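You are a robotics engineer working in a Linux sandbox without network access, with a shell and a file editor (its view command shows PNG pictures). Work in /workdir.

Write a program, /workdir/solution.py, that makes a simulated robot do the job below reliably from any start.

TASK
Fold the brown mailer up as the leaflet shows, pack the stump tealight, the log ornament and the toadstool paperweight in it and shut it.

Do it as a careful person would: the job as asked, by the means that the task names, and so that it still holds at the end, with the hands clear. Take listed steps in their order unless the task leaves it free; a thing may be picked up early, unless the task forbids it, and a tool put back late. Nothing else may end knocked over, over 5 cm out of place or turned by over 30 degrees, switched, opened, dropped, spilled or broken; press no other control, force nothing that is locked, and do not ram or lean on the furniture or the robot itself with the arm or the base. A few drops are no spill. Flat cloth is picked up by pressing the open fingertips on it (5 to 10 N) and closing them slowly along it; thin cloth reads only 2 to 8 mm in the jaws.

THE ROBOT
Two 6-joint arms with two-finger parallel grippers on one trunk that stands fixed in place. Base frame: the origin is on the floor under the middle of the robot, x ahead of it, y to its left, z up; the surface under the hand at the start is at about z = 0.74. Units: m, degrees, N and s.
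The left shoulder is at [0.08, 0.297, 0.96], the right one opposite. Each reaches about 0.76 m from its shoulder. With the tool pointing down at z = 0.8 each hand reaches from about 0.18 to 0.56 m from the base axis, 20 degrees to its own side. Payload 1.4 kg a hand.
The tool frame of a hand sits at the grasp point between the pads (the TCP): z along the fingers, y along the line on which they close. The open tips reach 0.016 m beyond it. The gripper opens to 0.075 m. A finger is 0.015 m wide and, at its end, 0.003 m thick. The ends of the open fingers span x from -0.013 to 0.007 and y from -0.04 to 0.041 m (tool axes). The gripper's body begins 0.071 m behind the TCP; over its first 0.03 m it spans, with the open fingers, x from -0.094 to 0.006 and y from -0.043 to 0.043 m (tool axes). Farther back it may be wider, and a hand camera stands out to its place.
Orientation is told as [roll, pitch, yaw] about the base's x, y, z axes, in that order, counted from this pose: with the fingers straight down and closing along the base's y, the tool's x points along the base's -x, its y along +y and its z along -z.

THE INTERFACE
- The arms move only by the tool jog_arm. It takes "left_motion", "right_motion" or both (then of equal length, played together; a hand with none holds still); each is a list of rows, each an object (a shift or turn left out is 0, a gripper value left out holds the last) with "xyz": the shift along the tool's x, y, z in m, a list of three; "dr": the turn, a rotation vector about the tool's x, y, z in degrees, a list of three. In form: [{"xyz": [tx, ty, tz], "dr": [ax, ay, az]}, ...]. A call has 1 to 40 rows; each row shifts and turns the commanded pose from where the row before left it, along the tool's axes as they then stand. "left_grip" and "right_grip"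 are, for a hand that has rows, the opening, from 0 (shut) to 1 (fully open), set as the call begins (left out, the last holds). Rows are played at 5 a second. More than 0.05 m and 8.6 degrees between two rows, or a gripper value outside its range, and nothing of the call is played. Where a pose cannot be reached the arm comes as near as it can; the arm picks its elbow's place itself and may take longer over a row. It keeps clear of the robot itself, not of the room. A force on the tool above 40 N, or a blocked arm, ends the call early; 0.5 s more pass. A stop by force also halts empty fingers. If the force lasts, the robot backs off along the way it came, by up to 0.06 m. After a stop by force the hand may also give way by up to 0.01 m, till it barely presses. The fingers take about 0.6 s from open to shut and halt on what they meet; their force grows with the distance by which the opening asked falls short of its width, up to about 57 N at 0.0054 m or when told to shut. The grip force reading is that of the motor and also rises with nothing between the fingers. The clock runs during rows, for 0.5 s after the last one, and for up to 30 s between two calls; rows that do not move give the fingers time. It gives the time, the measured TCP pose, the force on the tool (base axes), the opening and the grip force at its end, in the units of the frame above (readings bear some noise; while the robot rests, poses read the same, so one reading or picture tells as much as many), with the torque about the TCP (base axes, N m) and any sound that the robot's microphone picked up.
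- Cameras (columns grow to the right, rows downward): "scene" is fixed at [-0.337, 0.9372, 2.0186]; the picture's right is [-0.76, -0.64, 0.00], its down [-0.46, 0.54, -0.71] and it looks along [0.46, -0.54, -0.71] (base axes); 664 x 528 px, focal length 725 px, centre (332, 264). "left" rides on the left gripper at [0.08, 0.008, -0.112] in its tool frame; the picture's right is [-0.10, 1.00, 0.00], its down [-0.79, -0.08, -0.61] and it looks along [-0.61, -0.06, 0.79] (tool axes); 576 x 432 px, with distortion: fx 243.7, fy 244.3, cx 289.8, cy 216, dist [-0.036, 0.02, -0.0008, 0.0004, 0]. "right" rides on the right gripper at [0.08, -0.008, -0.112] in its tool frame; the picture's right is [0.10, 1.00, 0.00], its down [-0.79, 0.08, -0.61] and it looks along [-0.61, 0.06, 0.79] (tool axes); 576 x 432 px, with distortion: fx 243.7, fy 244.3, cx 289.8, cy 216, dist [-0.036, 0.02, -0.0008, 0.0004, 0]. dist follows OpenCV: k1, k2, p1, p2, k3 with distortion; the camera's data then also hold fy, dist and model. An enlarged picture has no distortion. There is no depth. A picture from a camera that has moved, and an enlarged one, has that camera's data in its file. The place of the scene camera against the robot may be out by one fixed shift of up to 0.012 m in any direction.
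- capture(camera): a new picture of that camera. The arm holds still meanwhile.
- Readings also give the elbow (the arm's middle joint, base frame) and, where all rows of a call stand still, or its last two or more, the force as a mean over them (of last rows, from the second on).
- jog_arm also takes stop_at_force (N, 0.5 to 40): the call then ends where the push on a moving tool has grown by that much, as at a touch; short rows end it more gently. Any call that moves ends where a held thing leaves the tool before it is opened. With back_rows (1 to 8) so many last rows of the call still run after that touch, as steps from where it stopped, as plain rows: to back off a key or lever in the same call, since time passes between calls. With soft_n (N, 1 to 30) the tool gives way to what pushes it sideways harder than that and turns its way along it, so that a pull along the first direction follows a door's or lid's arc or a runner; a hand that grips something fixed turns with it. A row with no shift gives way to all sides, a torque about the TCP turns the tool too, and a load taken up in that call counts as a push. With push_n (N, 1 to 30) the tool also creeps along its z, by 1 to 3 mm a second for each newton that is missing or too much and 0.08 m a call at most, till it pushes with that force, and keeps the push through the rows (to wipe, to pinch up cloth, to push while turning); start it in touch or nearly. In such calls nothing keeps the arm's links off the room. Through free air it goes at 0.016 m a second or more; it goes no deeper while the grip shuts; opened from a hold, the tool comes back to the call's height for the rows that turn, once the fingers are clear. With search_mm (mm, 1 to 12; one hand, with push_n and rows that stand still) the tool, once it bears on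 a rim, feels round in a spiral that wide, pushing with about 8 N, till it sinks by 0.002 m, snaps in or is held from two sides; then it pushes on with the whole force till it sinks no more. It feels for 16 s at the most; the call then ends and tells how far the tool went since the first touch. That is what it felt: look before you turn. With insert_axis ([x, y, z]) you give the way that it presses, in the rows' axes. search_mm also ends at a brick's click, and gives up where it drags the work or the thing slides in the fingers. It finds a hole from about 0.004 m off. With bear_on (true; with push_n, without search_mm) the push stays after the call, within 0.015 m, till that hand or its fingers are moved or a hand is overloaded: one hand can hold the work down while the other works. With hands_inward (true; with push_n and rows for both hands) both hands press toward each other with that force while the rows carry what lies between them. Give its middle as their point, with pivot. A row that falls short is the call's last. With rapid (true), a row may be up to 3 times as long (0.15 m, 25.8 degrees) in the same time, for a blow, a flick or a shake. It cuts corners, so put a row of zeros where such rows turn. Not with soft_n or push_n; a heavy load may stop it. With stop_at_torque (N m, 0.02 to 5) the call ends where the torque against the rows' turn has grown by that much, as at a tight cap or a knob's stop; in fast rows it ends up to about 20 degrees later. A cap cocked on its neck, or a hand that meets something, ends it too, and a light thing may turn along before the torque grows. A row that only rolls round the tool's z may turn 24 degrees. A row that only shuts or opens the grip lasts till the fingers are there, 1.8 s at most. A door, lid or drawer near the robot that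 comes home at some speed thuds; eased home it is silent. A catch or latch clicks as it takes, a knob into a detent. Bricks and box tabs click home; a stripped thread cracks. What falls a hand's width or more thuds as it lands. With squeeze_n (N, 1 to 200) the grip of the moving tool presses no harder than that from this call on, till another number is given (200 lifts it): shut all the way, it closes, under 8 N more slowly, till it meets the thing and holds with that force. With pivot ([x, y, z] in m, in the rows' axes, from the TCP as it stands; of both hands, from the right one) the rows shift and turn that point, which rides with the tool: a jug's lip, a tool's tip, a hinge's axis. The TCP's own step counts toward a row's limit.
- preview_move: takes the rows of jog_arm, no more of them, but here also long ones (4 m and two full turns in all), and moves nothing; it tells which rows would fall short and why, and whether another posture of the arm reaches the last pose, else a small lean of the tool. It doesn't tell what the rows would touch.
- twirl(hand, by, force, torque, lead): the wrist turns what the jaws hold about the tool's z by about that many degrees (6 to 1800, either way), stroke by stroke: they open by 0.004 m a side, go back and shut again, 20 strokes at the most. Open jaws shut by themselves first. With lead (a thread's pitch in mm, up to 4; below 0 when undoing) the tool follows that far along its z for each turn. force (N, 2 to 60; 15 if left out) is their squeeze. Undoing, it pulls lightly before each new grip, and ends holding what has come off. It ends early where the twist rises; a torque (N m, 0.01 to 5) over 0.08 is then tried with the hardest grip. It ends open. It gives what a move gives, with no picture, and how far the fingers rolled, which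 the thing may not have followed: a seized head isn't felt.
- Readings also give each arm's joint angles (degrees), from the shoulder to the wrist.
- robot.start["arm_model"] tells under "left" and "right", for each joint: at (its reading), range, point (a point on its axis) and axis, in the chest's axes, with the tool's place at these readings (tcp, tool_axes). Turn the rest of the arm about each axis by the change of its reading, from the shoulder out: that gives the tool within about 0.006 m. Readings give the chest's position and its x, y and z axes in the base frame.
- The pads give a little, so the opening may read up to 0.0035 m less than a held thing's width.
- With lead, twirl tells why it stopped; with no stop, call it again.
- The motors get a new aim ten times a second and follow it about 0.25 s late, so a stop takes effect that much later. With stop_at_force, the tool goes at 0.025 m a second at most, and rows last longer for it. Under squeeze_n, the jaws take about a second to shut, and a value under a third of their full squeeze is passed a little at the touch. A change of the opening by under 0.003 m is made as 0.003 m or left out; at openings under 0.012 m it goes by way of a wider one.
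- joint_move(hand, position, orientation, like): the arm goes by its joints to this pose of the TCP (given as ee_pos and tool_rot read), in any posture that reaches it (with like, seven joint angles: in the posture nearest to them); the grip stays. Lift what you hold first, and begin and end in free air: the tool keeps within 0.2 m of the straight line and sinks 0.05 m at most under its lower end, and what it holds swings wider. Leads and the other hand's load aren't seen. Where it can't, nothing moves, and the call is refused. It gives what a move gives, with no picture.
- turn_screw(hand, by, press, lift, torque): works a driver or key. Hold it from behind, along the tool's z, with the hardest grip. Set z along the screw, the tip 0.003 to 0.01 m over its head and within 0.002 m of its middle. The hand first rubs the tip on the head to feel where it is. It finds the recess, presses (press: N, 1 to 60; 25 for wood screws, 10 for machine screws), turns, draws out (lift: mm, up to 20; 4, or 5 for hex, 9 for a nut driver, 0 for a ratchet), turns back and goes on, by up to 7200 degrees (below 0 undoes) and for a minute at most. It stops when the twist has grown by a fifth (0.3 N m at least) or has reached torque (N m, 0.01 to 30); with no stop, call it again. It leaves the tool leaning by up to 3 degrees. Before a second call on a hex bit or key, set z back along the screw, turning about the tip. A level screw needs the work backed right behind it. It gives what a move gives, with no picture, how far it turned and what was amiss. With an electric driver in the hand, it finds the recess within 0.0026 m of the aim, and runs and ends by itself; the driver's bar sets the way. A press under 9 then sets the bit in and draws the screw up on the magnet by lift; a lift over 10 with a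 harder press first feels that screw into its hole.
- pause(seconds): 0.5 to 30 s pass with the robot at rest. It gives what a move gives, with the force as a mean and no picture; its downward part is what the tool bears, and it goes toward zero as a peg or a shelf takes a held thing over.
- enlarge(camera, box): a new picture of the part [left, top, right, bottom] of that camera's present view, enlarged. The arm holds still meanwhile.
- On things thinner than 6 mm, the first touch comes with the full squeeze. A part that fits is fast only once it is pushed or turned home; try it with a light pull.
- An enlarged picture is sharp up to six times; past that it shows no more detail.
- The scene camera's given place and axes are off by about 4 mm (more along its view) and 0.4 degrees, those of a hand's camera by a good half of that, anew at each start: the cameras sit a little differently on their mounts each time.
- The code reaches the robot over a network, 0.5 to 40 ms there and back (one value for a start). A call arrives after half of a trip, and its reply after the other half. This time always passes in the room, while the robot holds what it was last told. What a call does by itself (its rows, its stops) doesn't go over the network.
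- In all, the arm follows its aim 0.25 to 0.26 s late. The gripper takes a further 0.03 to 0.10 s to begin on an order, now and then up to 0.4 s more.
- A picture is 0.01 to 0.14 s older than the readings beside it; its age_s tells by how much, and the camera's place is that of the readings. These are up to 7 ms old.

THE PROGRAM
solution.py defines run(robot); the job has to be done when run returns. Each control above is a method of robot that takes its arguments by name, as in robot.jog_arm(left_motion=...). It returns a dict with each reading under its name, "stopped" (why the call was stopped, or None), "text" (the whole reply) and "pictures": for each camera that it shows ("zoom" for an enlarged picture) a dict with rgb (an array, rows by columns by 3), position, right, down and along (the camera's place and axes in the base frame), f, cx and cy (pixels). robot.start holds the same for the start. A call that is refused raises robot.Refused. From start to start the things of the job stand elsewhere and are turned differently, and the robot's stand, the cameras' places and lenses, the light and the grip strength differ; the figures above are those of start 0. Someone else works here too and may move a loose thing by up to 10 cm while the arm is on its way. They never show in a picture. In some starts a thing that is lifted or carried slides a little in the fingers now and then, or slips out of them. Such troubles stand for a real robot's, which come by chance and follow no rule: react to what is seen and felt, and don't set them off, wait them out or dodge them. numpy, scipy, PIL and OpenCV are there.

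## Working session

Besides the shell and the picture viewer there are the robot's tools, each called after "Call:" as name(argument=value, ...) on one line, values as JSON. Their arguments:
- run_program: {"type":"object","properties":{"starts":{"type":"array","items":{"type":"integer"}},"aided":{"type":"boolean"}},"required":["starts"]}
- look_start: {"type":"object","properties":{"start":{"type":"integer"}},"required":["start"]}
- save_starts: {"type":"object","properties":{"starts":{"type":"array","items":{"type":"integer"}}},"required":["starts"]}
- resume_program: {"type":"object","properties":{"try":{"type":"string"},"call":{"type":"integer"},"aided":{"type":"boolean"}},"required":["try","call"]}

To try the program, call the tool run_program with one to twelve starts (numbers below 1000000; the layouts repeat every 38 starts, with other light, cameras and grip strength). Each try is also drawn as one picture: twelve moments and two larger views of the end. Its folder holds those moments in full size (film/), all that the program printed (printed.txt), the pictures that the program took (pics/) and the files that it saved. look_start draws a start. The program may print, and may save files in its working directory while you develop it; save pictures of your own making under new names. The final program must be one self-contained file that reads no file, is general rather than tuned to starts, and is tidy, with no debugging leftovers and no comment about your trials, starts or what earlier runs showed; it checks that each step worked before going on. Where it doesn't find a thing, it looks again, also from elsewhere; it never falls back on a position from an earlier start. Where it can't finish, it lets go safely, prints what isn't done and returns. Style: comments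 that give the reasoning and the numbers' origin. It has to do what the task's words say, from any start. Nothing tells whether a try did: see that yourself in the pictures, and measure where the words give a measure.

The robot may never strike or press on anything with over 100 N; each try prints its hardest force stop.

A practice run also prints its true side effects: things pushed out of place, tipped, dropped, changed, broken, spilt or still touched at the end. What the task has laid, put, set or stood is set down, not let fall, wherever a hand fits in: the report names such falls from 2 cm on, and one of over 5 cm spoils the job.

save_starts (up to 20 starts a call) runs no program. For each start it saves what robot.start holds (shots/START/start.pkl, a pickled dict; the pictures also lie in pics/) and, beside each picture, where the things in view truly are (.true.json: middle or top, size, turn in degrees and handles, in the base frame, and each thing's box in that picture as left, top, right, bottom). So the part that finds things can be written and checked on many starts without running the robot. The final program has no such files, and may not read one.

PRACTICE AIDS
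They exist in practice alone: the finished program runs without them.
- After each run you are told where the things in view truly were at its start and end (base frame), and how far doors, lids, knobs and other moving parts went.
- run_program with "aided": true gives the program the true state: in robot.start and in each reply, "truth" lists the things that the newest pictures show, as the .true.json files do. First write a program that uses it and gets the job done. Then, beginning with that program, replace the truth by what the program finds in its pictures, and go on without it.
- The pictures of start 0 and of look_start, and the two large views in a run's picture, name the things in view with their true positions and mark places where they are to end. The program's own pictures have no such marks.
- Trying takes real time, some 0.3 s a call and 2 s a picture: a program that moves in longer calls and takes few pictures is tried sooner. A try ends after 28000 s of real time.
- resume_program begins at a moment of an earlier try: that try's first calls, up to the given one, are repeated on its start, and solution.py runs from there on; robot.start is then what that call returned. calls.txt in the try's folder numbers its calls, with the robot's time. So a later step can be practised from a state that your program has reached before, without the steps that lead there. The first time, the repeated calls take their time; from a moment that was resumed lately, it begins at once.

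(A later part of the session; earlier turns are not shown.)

```bash
cd /workdir && ls && cat dev/y0.py && cat dev/y1.py
```

```text
L
__pycache__
build.sh
col.py
dev
dry.py
fit0.py
fit1.py
fit2.py
fit3.py
fits.pkl
geo.py
model.py
mont.py
pics
rect.py
resume.sh
runs
sheet.py
shots
solution.py
src
start0
t1.py
t2.py
t_find.py
t_probe.py
t_stiff.py
t_table.py
v
vw.py
TCP = np.zeros(3); L, R = HANDS
def truth(s, name, r=None):
    for t in (r or s.robot.start)['truth']:
        if t['name'].startswith(name): return np.array(t['centre']) * 1000, t['yaw']
def shift_item(s, h, p, q, yaw=0):
    A = attitude(yaw); P = lambda xy, z: (np.array([*xy[:2], TABLE + z]) - A @ TIP, A)
    s.move({h: [P(p, 90), P(p, 35)]}, grip={h: 75}); s.move({h: [P(p, 4)]}, step=10)
    s.move({}, grip={h: 0}, rest=5, squeeze_n=15); log('item width', s.opening(h))
    s.move({h: [P(p, 14), P(q, 14)]}); s.move({h: [P(q, 3)]}, step=5); s.move({}, grip={h: 75}, rest=2); s.move({h: [P(q, 90)]})
def polar(s, h, crease, a, r, roll, tip=TIP, axial=0, normal=0, off=0, lean=0):
    return s.at(h, s.lane, crease + r * cos(a) + off * sin(a), 1.5 + r * sin(a) - off * cos(a), 0, lean, roll, tip, (0, -axial * cos(a) - normal * sin(a), normal * cos(a) - axial * sin(a)))
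def engage(s, h, E, push, roll=20):
    s.move({h: [s.pad(h, E + 20, 50, roll), s.pad(h, E + 7, 12, roll)]}, grip={h: 25})
    s.move({h: [s.pad(h, E + 7, 1, roll, (0, -2))]}, step=5)
    s.move({h: [s.pad(h, E, 1, roll, (-p, -d)) for p, d in ((3, 4), (6, 4), (push, 3), (push, 1))]}, step=8)
def moment(s, h): log('      M', s.reply[h + '_moment'])
def tilt_base(s):
    s.lane = -28
    s.anchor(R, 72, ahead=-28, load=22, push=5)
    engage(s, L, 112, 10)
    s.move({L: [polar(s, L, -54, a, 165, 20, PAD, 10, min(1.5, a / 6)) for a in (1, 4, 10, 20, 32, 45, 56)]}, step=45)
    s.move({L: [polar(s, L, -54, a, 165, 20, PAD, f) for a, f in ((45, 5), (35, 3), (27, 0))] + [polar(s, L, -54, 27, 190, 30, PAD)]}, step=20)
def crease_front(s, a):
    s.move({L: [polar(s, L, -54, a, 205, 62, TCP)]}, grip={L: 40}); s.look(L)
    s.move({L: [polar(s, L, -54, a, 153, 62, TCP)]}, step=20)
    s.move({}, grip={L: 0}, rest=5, squeeze_n=30); s.say('pinched', [L])
    s.unanchor(R, 72, ahead=-28)
    s.move({L: [s.at(L, s.lane, 54 + 45 * cos(w), 1.5 + 45 * sin(w), 0, 0, 90 - w, TCP, (0, 0, -4)) for w in (30, 40, 52)]}, step=10)
    s.move({L: [polar(s, L, 54, 28, 45, 62, TCP)]}, step=10)
    s.move({}, grip={L: 25}, rest=2)
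    s.move({L: [polar(s, L, 54, 28, 95, 62, TCP)]})
def hold(s, h, out, roll, load=22, push=0, high=70):
    s.move({h: [s.at(h, s.lane, out, high, 0, 0, roll), s.at(h, s.lane, out, 18, 0, 0, roll)]}, grip={h: 0})
    s.move({h: [s.at(h, s.lane, out, 3, 0, 0, roll), s.at(h, s.lane, out, 5, 0, 0, roll, force=(0, -push, -load))]}, step=7, swing=3)
def know(s, **angles):
    for k, v in angles.items(): s.belief.reset(s.belief.index(k.replace('_', ' ')), v, 6)
def end(h): return '+' if h == R else '-'
def back_wall(s):
    s.lane = 0
    s.move({L: [s.at(L, 0, 120, 90, 0, 0, 45)]})
    hold(s, L, 32, 54, push=1)
    s.move({R: [s.at(R, 0, 150, 150, 45, 15, 20), s.at(R, 0, 310, 110, 0, 0, 45), s.at(R, 0, 295, 25, 0, 0, 45), s.at(R, 0, 250, 12, 0, 0, 45)]}, grip={R: 0})
    s.move({R: [polar(s, R, 54, a, r, 45, off=3, normal=150 / r) for a, r in ((15, 195), (30, 195), (45, 195), (60, 195), (75, 190), (85, 150), (90, 100), (92, 45))]}, step=25)
    s.move({R: [polar(s, R, 54, a, 42, 45, off=3, normal=4.5) for a in (105, 125)]}, step=12)
    for a, f in ((140, 7), (150, 10), (160, 13), (168, 15)): s.move({R: [polar(s, R, 54, a, 46, 35, off=3, normal=f)]}, step=10)
    s.shot(0, 0, 80, 220)
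    s.move({R: [polar(s, R, 54, a, 45, 45, off=3) for a in (145, 125, 105, 85, 70)] + [s.at(R, 0, 140, 60, 0, 0, 45)]}, step=15); know(s, back=78)
    s.move({L: [s.at(L, 0, 30, 12, 0, 0, 50), s.at(L, 0, 100, 60, 0, 0, 48), s.at(L, -30, 150, 60, 0, 0, 48)]})
def front_wall(s):
    s.move({R: [s.at(R, 0, 170, 245, 0, 25, 35), s.at(R, 30, -10, 245, 0, 35, 20), s.at(R, 30, -15, 170, 0, 25, 0), s.at(R, 30, 10, 60, 0, 20, 0), s.at(R, 30, 20, 18, 0, 20, 0)]})
    s.move({R: [s.at(R, 30, 20, 3, 0, 20, 0), s.at(R, 30, 20, 5, 0, 20, 0, force=(0, -1, -22))]}, step=7, swing=3)
    s.lane = -30
    s.move({L: [s.at(L, s.lane, 125, 10, 0, 0, 48), s.at(L, s.lane, 99, 7, 0, 0, 48)]}, step=20)
    s.move({L: [polar(s, L, 54, a, r, 55, off=3, normal=4.5) for a, r in ((15, 42), (30, 44), (45, 48), (60, 52), (75, 54), (90, 54), (110, 52), (125, 50))]}, step=12)
    for a, f in ((140, 7), (150, 10), (160, 13), (168, 15)): s.move({L: [polar(s, L, 54, a, 48, 45, off=3, normal=f)]}, step=10)
    s.shot(0, 0, 30, 220)
    s.move({L: [polar(s, L, 54, a, 45, 45, off=3) for a in (145, 125, 105, 85, 70)] + [s.at(L, 0, 140, 80, 0, 0, 40), s.at(L, 0, 300, 170, 0, 10, 30)]}, step=15); know(s, front=78)
    s.move({R: [s.at(R, 30, 18, 20, 0, 20, 0), s.at(R, 30, -20, 80, 0, 20, 0)]})
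def quarter(s, target):
    b = s.belief; start = b.x[b.at['mailer']].copy()
    s.move({R: [s.at(R, 30, -62, 80, 0, 15, 0)]}, grip={R: 40})
    s.move({R: [s.at(R, 30, -60, 30, 0, 15, 0), s.at(R, 30, -54, 30, 0, 15, 0)]}, step=15)
    s.move({}, grip={R: 0}, rest=5, squeeze_n=30); s.say('pinched', [R])
    M, o = b.frame(); p, Q = s.goal[R]; p, Q = M.T @ (p - o), M.T @ Q
    def held(x, y, yaw, z=0): return rz(yaw) @ p + (x, y, TABLE + z), rz(yaw) @ Q
    s.move({R: [held(*k, 6) for k in s.route(start, target)] + [held(*target)]}, step=25, swing=6)
    s.move({}, grip={R: 30}, rest=2); b.reset(b.at['mailer'], target, [8, 8, 3])
    s.move({R: [lifted(s.goal[R], 70)]})
def survey(s):
    s.move({h: [s.at(h, -40, 200, 150, 50, 10, 0)] for h in HANDS})
    s.observe(s.look('scene', s.scene_box(s.place((0, 20, 60)), 230)))
    for h in HANDS: s.observe(s.look(h))
def ear(s, h, sign):
    name = 'back' if sign > 0 else 'front'; wall = s.belief.angles()[name]; e0 = s.belief.angles()[name + ' ear' + end(h)]
    def pose(e, f=0, r=40, dz=0, lean=0, gap=6):
        att = [np.interp(e, (0, 45, 90, 130, 165), k) for k in (((0, 0, 0, 0, 0), (-10, 0, 25, 40, 45), (45, 50, 45, 38, 33)) if sign > 0 else ((0, 0, -25, -30, -35), (5, 5, 0, -10, -15), (45, 50, 48, 45, 42)))]
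        w = min(90, wall + np.interp(e, (0, 20, 70, 110), (0, 12, 8, 0)))
        def world(out, up, inward): return np.array([sign * (up * cos(w) - inward * sin(w)), out, up * sin(w) + inward * cos(w)])
        push = world(-sin(e), 0, cos(e))
        return s.at(h, *((sign * 54, 89.8, 1.5 + dz) + world(r * cos(e), 17, r * sin(e)) - gap * push), *np.add(att, (0, lean, 0)), force=f * push)
    g = 20 if sign > 0 else 38
    s.move({h: [pose(e0, 0, 75, 70, 20 * (sign > 0), g), pose(e0, 0, 60, 25, 0, g), pose(e0, 0, 42, 10, 0, g)]}, grip={h: 0})
    for es in ((e0, 5, 20, 40, 60, 80), (100, 120, 140, 155, 165)):
        s.move({h: [pose(e, 2.5) for e in es]}, step=12)
    s.move({h: [pose(e) for e in (140, 110, 80, 60)] + [pose(60, 0, 60, 60, 10, 25)]}, step=15)
    know(s, **{('back ear' if sign > 0 else 'front ear') + end(h): 88})
def inside(s, h, load=22, push=0):
    P = lambda z, f=None: s.at(h, -8, 40, z, 0, 30, 12, force=f)
    s.move({h: [P(100), P(18)]}, grip={h: 0}); s.move({h: [P(4), P(6, (0, -push, -load))]}, step=12, swing=3)
def ears(s, h):
    inside(s, OTHER[h])
    ear(s, h, -1); ear(s, h, 1)
def raise_side(s, h):
    s.lane = 0
    engage(s, h, 216.5, 9)
    s.move({h: [polar(s, h, 154, a, 61, 20, PAD, 9, min(2.2, a / 6)) for a in (2, 8, 20, 35, 48)]}, step=20)
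    s.move({h: [polar(s, h, 154, a, r, 20, PAD, f) for a, r, f in ((40, 61, 3), (33, 64, 0), (30, 90, 0))]}, step=20)
    s.move({h: [s.at(h, 0, 235, 12, 0, 0, 50), s.at(h, 0, 197, 7, 0, 0, 50)]}, grip={h: 0}, step=15)
    s.move({h: [polar(s, h, 93.3, a, 98, 50, off=3, normal=1.2, lean=min(30, a / 2)) for a in (15, 30, 45, 60, 75, 90, 105)]}, step=20)
    s.move({h: [polar(s, h, 93.3, a, 98, 50, off=3, lean=min(30, a / 2)) for a in (85, 65, 45, 35)] + [s.at(h, 0, 215, 60, 0, 15, 55)]}, step=25)
def roll_side(s, h, o0=46, t0=20):
    s.lane = 0; K = np.array([0, -29, 17.5])
    def K_at(o, t, roll, f=0, gap=3, lean=30, r=40):
        d = lambda a: np.array([cos(a), sin(a)]); psi = o + t
        out, z = (93.3, 1.5) + 59 * d(o) + 6.7 * d(o + .6 * t) + r * d(psi) - gap * d(psi + 90)
        return s.at(h, 0, out, z, 0, lean, roll, K, (0, *(f * d(psi + 90))))
    s.move({h: [K_at(o0, t0, 58, 0, 30, 15)]}, grip={h: 58}, rest=2)
    for o, t, roll, f in ((o0, t0, 58, 0), (70, t0 + 8, 52, 1), (92, 40, 45, 2), (92, 55, 35, 2.5), (92, 70, 25, 2.5), (92, 90, 10, 3), (92, 110, 0, 3), (92, 130, 0, 3), (92, 145, 0, 3)):
        s.move({h: [K_at(o, t, roll, f, lean=min(30, o / 2.5))]}, step=12)
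        if t in (70, 145): s.shot(93 * -SIDE[h], 0, 40, 110); s.look(h)
    s.mark('tent' + end(h))
    s.move({h: [s.at(h, 0, 90, 22, 0, 30)]}, grip={h: 0}, rest=8, squeeze_n=40)
    s.shot(93 * -SIDE[h], 0, 40, 110)
    s.move({}, grip={h: 30}, rest=3); s.move({h: [s.at(h, -20, 90, 90, 0, 30), s.at(h, -30, 200, 120, 0, 20, 20)]})
    know(s, **{k + end(h): 90 for k in ('outer', 'top', 'inner', 'front ear', 'back ear')}, front=90, back=90)
    s.shot(93 * -SIDE[h], 0, 40, 110)
def run(robot):
    s = Lab(robot); b = s.belief
    know(s, **{k + e: -28 for k in ('front ear', 'back ear') for e in '+-'})
    ears(s, R); s.mark('ears+')
    t = true_angles(s.shot() and s.robot.last)
    if min(t.get('front ear+', 90), t.get('back ear+', 90)) < 50: return
    raise_side(s, R); s.mark('raised+'); s.shot(93, 0, 40, 110)
    roll_side(s, R); s.mark('side+')
```

View /workdir/v/a.png

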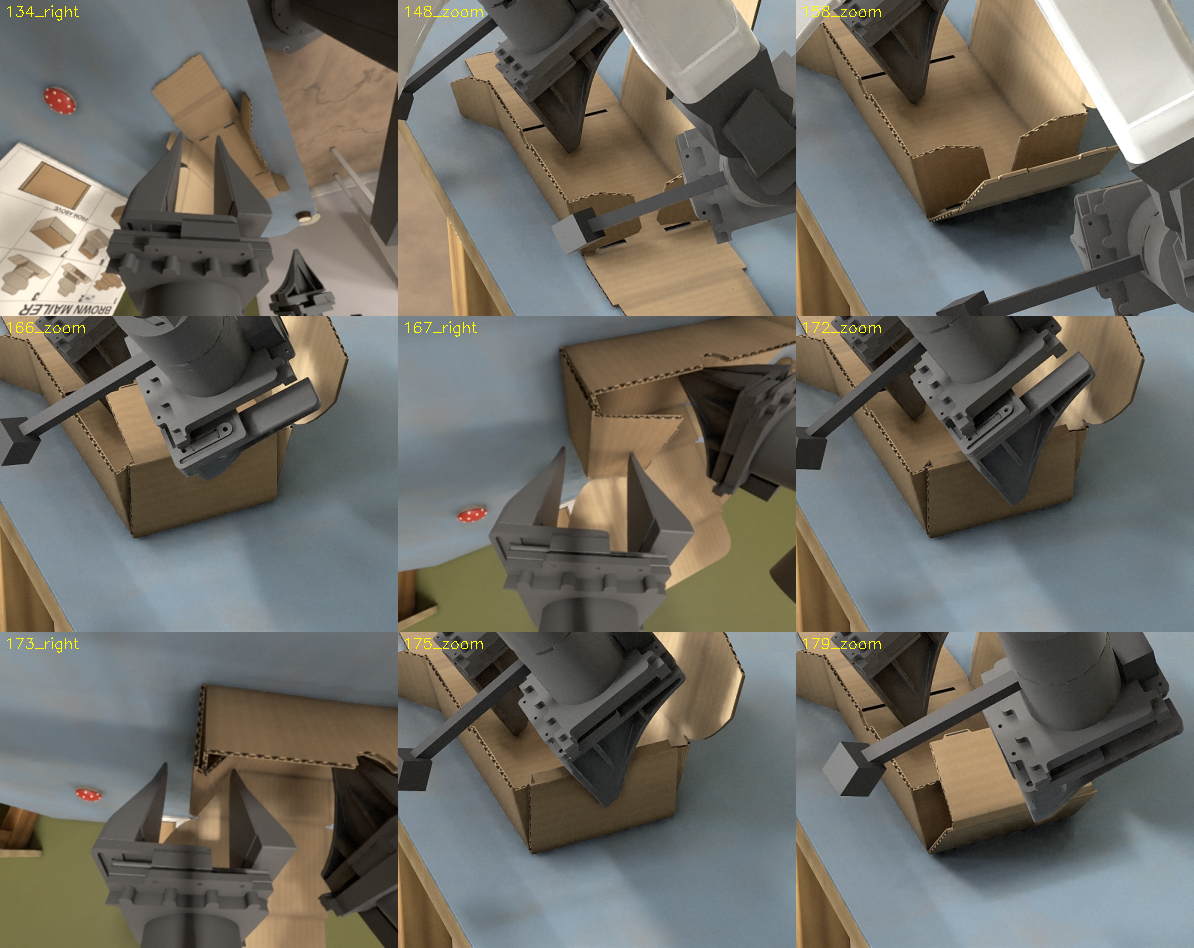

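```bash
cd /workdir && cat src/a_geom.py src/b_belief.py
```

```text
import cv2
import numpy as np
from scipy.ndimage import gaussian_filter1d, map_coordinates

# Lengths are in mm and angles in degrees everywhere but at the robot's interface.

# ------------------------------------------------------------------ rotations

UP = np.array([0., 0., 1.])
DOWNWARD = np.diag([-1., 1., -1.])      # the tool's axes at roll = pitch = yaw = 0


def turn(vector):
    """Rotation matrix of a rotation vector."""
    return cv2.Rodrigues(np.radians(np.asarray(vector, float)))[0]


def turn_vector(R):
    return np.degrees(cv2.Rodrigues(np.ascontiguousarray(R))[0][:, 0])


def rx(angle):
    return turn((angle, 0, 0))


def ry(angle):
    return turn((0, angle, 0))


def rz(angle):
    return turn((0, 0, angle))


def cos(angle):
    return np.cos(np.radians(angle))


def sin(angle):
    return np.sin(np.radians(angle))


def wrap(angle):
    return (angle + 180) % 360 - 180


def unit(v):
    return v / np.linalg.norm(v, axis=-1, keepdims=True)


def cross(a, b):
    """np.cross for single vectors, without its overhead."""
    return np.array([a[1] * b[2] - a[2] * b[1], a[2] * b[0] - a[0] * b[2], a[0] * b[1] - a[1] * b[0]])


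def attitude(yaw, lean=0, roll=0):
    """Tool axes. The fingers' fins point toward yaw and the camera sits opposite; lean
    swings the tips toward yaw, roll swings them toward yaw + 90."""
    return rz(yaw) @ rx(roll) @ ry(-lean) @ DOWNWARD


def blend(a, b, share):
    """The pose that lies this share of the way from a to b."""
    return a[0] + share * (b[0] - a[0]), a[1] @ turn(share * turn_vector(a[1].T @ b[1]))


# ------------------------------------------------------------------- the arms

HANDS = ('left', 'right')
SIDE = {'left': 1, 'right': -1}
# Link sizes and joint ranges are those of robot.start["arm_model"], the ranges less 2 degrees.
# The elbow is also kept bent: near full stretch it cannot follow its command.
WRIST = np.array([-44., 0., -166.3])    # where the last two axes meet, in the tool frame
UPPER_ARM, FOREARM, WRIST_LINK = 264., 252.3, 74.
JOINT_RANGE = np.array([[-145, 145], [-88, 118], [25, 175], [-88, 88], [-88, 88], [-118, 118]])


def joints(hand, p, R):
    """Angles, points and axes of the six joints for a tool pose; None if it is out of reach."""
    wrist = p + R @ WRIST
    foot = np.array([60., 300. * SIDE[hand], 960.])
    swing = np.arctan2(wrist[1] - foot[1], wrist[0] - foot[0])
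    out = np.array([np.cos(swing), np.sin(swing), 0.])
    across = np.array([-out[1], out[0], 0.])
    z = R[:, 2]
    link_pitch = np.arctan2(z @ out, z[2]) % (2 * np.pi)
    link = np.sin(link_pitch) * out + np.cos(link_pitch) * UP
    fifth = cross(link, across)
    shoulder, fourth = foot + 20 * out, wrist - WRIST_LINK * link
    span = fourth - shoulder
    length = np.linalg.norm(span)
    cosine = (UPPER_ARM ** 2 + length ** 2 - FOREARM ** 2) / (2 * UPPER_ARM * length)
    if abs(cosine) > 1:
        return None
    upper_pitch = np.arctan2(span @ out, span[2]) - np.arccos(cosine)
    elbow = shoulder + UPPER_ARM * (np.sin(upper_pitch) * out + np.cos(upper_pitch) * UP)
    fore = fourth - elbow
    fore_pitch = np.arctan2(fore @ out, fore[2]) % (2 * np.pi) + np.radians(13.76)   # the forearm's crank
    spin = np.arctan2(-R[:, 0] @ cross(z, fifth), -R[:, 0] @ fifth)
    angles = np.degrees([swing, upper_pitch, fore_pitch - upper_pitch, link_pitch - fore_pitch,
                         np.arcsin(np.clip(z @ across, -1, 1)), spin])
    return (angles, np.array([foot, shoulder, elbow, fourth, wrist, wrist]),
            np.array([UP, across, across, across, fifth, z]))


def joint_margin(hand, p, R):
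    """Degrees left to the nearest joint limit."""
    solution = joints(hand, p, R)
    if solution is None:
        return -99.
    return np.minimum(solution[0] - JOINT_RANGE[:, 0], JOINT_RANGE[:, 1] - solution[0]).min()


def block(x0, x1, y0, y1, z0, z1):
    return np.array([[x, y, z] for x in (x0, x1) for y in (y0, y1) for z in (z0, z1)], float)


def fingers(opening):
    """The fingers and their carrier as convex pieces in the tool frame."""
    def cut(side, z, x0, x1, thickness):
        return [[x, side * (opening / 2 + y), z] for x in (x0, x1) for y in (0, thickness)]
    pieces = [block(-94, 6, -43, 43, -92, -68)]
    for s in (1, -1):
        pieces.append(np.array(cut(s, 16, -7, 5, 2.5) + cut(s, -10, -28, 6, 7) + cut(s, -42, -58, 6, 19), float))
        pieces.append(np.array(cut(s, -42, -58, 6, 19) + cut(s, -58, -96, 6, 19) + cut(s, -68, -96, 6, 19), float))
    return pieces


# ----------------------------------------------------------------- the mailer

# The blank, measured on enlarged pictures of it lying flat. Its frame has the origin on the
# table under the middle of the base, u along the base's length and v toward the lid.
TABLE = 740.
CARD = 3.


def cut_blank():
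    """name: (parent panel, a point of the crease, its axis, outline), parents first."""
    def symmetric(half):
        return half + [(-u, v) for u, v in half][::-1]
    ear = [(89.8, 56.5), (137, 56.5), (141, 60.5), (141, 95.5), (116, 110.5), (89.8, 110.5)]
    wing = [(82.2, 116), (90, 116), (98, 119.5), (106, 125), (119, 139), (133, 160), (133, 194), (82.2, 211)]
    outer = [(93.3, -55.3), (152.3, -55.3), (152.3, 55.3), (93.3, 55.3)]
    top = [(152.3, -52), (159, -51.5), (159, 51.5), (152.3, 52)]
    inner = [(159, -51.5), (217.5, -48.8), (217.5, 48.8), (159, 51.5)]
    tuck = [(78, 218), (78, 249), (76.3, 257.4), (71.6, 264.6), (64.4, 269.3), (56, 271)]
    front = [(3.5, -103.5), (8, -107), (10, -113), (91.3, -113), (91.3, -54)]
    panels = {'base': (None, (0, 0), (0, 0), symmetric([(93.3, -54), (93.3, 54)])),
              'front': ('base', (0, -54), (-1, 0), symmetric(front)),
              'back': ('base', (0, 54), (1, 0), symmetric([(91.3, 54), (91.3, 113)])),
              'lid': ('back', (0, 113), (1, 0), symmetric([(82.5, 113), (82.5, 218)])),
              'tuck': ('lid', (0, 218), (1, 0), symmetric(tuck))}
    for end, s in (('+', 1), ('-', -1)):
        for name, parent, crease, outline, flip in (
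                ('front ear', 'front', 89.8, ear, -1), ('back ear', 'back', 89.8, ear, 1),
                ('wing', 'lid', 82.2, wing, 1), ('outer', 'base', 93.3, outer, 1),
                ('top', 'outer' + end, 152.3, top, 1), ('inner', 'top' + end, 159, inner, 1)):
            panels[name + end] = (parent, (s * crease, 0), (0, -s), [(s * u, flip * v) for u, v in outline][::s * flip])
    return {name: (parent, np.array([*point, 0.]), np.array([*axis, 0.]), np.array(outline, float))
            for name, (parent, point, axis, outline) in panels.items()}


PANELS = cut_blank()
CREASES = list(PANELS)[1:]
SLOTS = [np.array([(u - 2.2, v - 11), (u - 2.2, v + 11), (u + 2.2, v + 11), (u + 2.2, v - 11)])
         for u in (-87.3, 87.3) for v in (-28.5, 28.5)]


def fold(angles):
    """Per panel the (R, t) that carries a point of the flat blank's mid-plane into the mailer's frame."""
    placed = {'base': (np.eye(3), UP * CARD / 2)}
    for name in CREASES:
        parent, point, axis, _ = PANELS[name]
        (R, t), Q = placed[parent], turn(axis * angles.get(name, 0))
        placed[name] = R @ Q, R @ (point - Q @ point) + t
    return placed


def within(outline, points):
    a, b = outline[None], np.roll(outline, -1, 0)[None]
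    x, y = points[:, :1], points[:, 1:2]
    with np.errstate(divide='ignore', invalid='ignore'):
        left_of = x < a[..., 0] + (y - a[..., 1]) * (b[..., 0] - a[..., 0]) / (b[..., 1] - a[..., 1])
    return (((a[..., 1] > y) != (b[..., 1] > y)) & left_of).sum(1) % 2 == 1


def rim(outline, step=4.):
    """Points along an anticlockwise outline, and the outward normal at each."""
    points, normals = [], []
    for a, b in zip(outline, np.roll(outline, -1, 0)):
        count = max(1, round(np.linalg.norm(b - a) / step))
        points += [a + (b - a) * (i + .5) / count for i in range(count)]
        normals += [unit(b - a) @ [[0, -1], [1, 0]]] * count
    return np.array(points), np.array(normals)


def cut_edges():
    """Per panel, points on its cut edges with their outward normals."""
    edges = {}
    for name, (*_, outline) in PANELS.items():
        points, normals = rim(outline)
        cut = ~np.any([within(other[3], points + .6 * normals) for other in PANELS.values()], 0)
        if name.startswith('inner'):        # the tabs stand out of this edge
            cut &= ~((abs(points[:, 0]) > 217) & (abs(abs(points[:, 1]) - 29) < 12))
        parts = [(points[cut], normals[cut])] + [rim(slot) for slot in SLOTS if name == 'base']
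        edges[name] = tuple(np.pad(np.concatenate(part), ((0, 0), (0, 1))) for part in zip(*parts))
    return edges


EDGES = cut_edges()


# ------------------------------------------------- what is known of the errors

def tool_reading(reply, hand):
    roll, pitch, yaw = reply[hand + '_tool_rot']
    return np.array(reply[hand + '_ee_pos']) * 1000, rz(yaw) @ ry(pitch) @ rx(roll) @ DOWNWARD


def hinge_twist(point, axis):
    """(w, v) such that a point X moves by w x X + v for each degree about this axis."""
    return np.radians(np.r_[axis, cross(point, axis)])


class Belief:
    """A Gaussian over the arms' and cameras' errors, the mailer's place and its crease angles.

    The hands lie several degrees off their readings, mostly through offsets of the joints and
    flex under the arm's weight. Every picture of the mailer, whose shape is known, measures that."""

    def __init__(self):
        terms = [('scene', 0, [5, 5, 7, .5, .5, .5]),           # shift and turn, as the cameras are specified
                 ('jitter', 0, [1] * 6),                        # what is left over, anew for each picture
                 ('mailer', 0, [300, 300, 180]),
                 ('creases', 0, [.2] * len(CREASES))]
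        for hand in HANDS:
            terms += [(hand + ' offset', 0, [3] * 6),
                      (hand + ' flex', [0, .05, 0, .55, .75, 2], [.01, .1, .1, .3, .3, 1]),     # degrees per N m
                      (hand + ' foot', [0, 0, 0, 0, -.6, 0], [9, 7, 5, .4, .4, .01]),
                      (hand + ' mount', 0, [1.5, 1.5, 2.5, .2, .2, .2])]
        self.at, means, spreads = {}, [], []
        for name, mean, spread in terms:
            self.at[name] = slice(len(means), len(means) + len(spread))
            means += list(np.broadcast_to(mean, len(spread)))
            spreads += spread
        self.x, self.P = np.array(means, float), np.diag(np.square(spreads))

    def index(self, crease):
        return self.at['creases'].start + CREASES.index(crease)

    def reset(self, where, mean, spread):
        """Forget these terms and start them anew."""
        where = np.atleast_1d(np.arange(len(self.x))[where])
        self.P[where, :] = self.P[:, where] = 0
        self.x[where], self.P[where, where] = mean, np.square(spread)

    def loosen(self, where, spread):
        where = np.atleast_1d(np.arange(len(self.x))[where])
        self.P[where, where] += np.square(spread)

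    def angles(self, x=None):
        return dict(zip(CREASES, (self.x if x is None else x)[self.at['creases']]))

    def frame(self, x=None):
        """The mailer's (R, t) in the base frame."""
        cx, cy, yaw = (self.x if x is None else x)[self.at['mailer']]
        return rz(yaw), np.array([cx, cy, TABLE])

    def arm_error(self, hand, p, R, x):
        """The rigid motion (Q, t) from the read to the true hand, and its twists by the terms."""
        twists = np.zeros((len(x), 6))
        solution = joints(hand, p, R)
        if solution is None:
            return np.eye(3), np.zeros(3), twists
        _, points, axes = solution
        # The links' weights in N, where they act, and the last joint that carries each.
        weights = ((14.4, points[1:3].mean(0), 1), (9.6, points[2:4].mean(0), 2), (4.6, points[3:5].mean(0), 3),
                   (3.9, points[4], 4), (7.4, p + R @ [-40, 0, -100], 5))
        foot = x[self.at[hand + ' foot']]
        Q = turn(foot[3:])
        t = points[0] - Q @ points[0] + foot[:3]
        twists[self.at[hand + ' foot']] = np.r_[np.eye(6)[3:], [hinge_twist(points[0], a) for a in np.eye(3)]]
        for j, (offset, flex) in enumerate(zip(x[self.at[hand + ' offset']], x[self.at[hand + ' flex']])):
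            torque = sum(-w * cross(c - points[j], UP) @ axes[j] for w, c, last in weights if last >= j) / 1000
            twist = hinge_twist(Q @ points[j] + t, Q @ axes[j])
            twists[self.at[hand + ' offset'].start + j] = twist
            twists[self.at[hand + ' flex'].start + j] = twist * torque
            step = turn(axes[j] * (offset + flex * torque))
            Q, t = Q @ step, t + Q @ (points[j] - step @ points[j])
        return Q, t, twists

    def true_pose(self, hand, p, R):
        Q, t, _ = self.arm_error(hand, p, R, self.x)
        return Q @ p + t, Q @ R

    def read_pose(self, hand, p, R):
        """The reading at which the hand truly has this pose."""
        guess = p, R
        for _ in range(4):
            Q, t, _ = self.arm_error(hand, *guess, self.x)
            guess = Q.T @ (p - t), Q.T @ R
        return guess

    def camera(self, view, x):
        """The true place and axes of a view's camera, and their twists by the terms."""
        if view.name == 'scene':
            Q, t, twists = np.eye(3), np.zeros(3), np.zeros((len(x), 6))
        else:
            Q, t, twists = self.arm_error(view.name, *view.tool, x)
        c, R = Q @ view.position + t, Q @ view.axes
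        for term in ('scene' if view.name == 'scene' else view.name + ' mount', 'jitter'):
            error = x[self.at[term]]
            c, R = c + R @ error[:3], R @ turn(error[3:])
            twists[self.at[term]] = np.r_[np.c_[np.zeros((3, 3)), R.T], [hinge_twist(c, a) for a in R.T]]
        return c, R, twists

    def panels(self, x):
        """Per panel its (R, t) in the base frame and its twists by the terms."""
        M, origin = self.frame(x)
        twists = np.zeros((len(x), 6))
        twists[self.at['mailer']] = [*np.eye(6)[3:5], hinge_twist(origin, UP)]
        placed = {}
        for name, (R, t) in fold(self.angles(x)).items():
            R, t = M @ R, M @ t + origin
            parent, point, axis, _ = PANELS[name]
            if parent:
                twists = placed[parent][2].copy()
                twists[self.index(name)] = hinge_twist(R @ point + t, R @ axis)
            placed[name] = R, t, twists
        return placed
```

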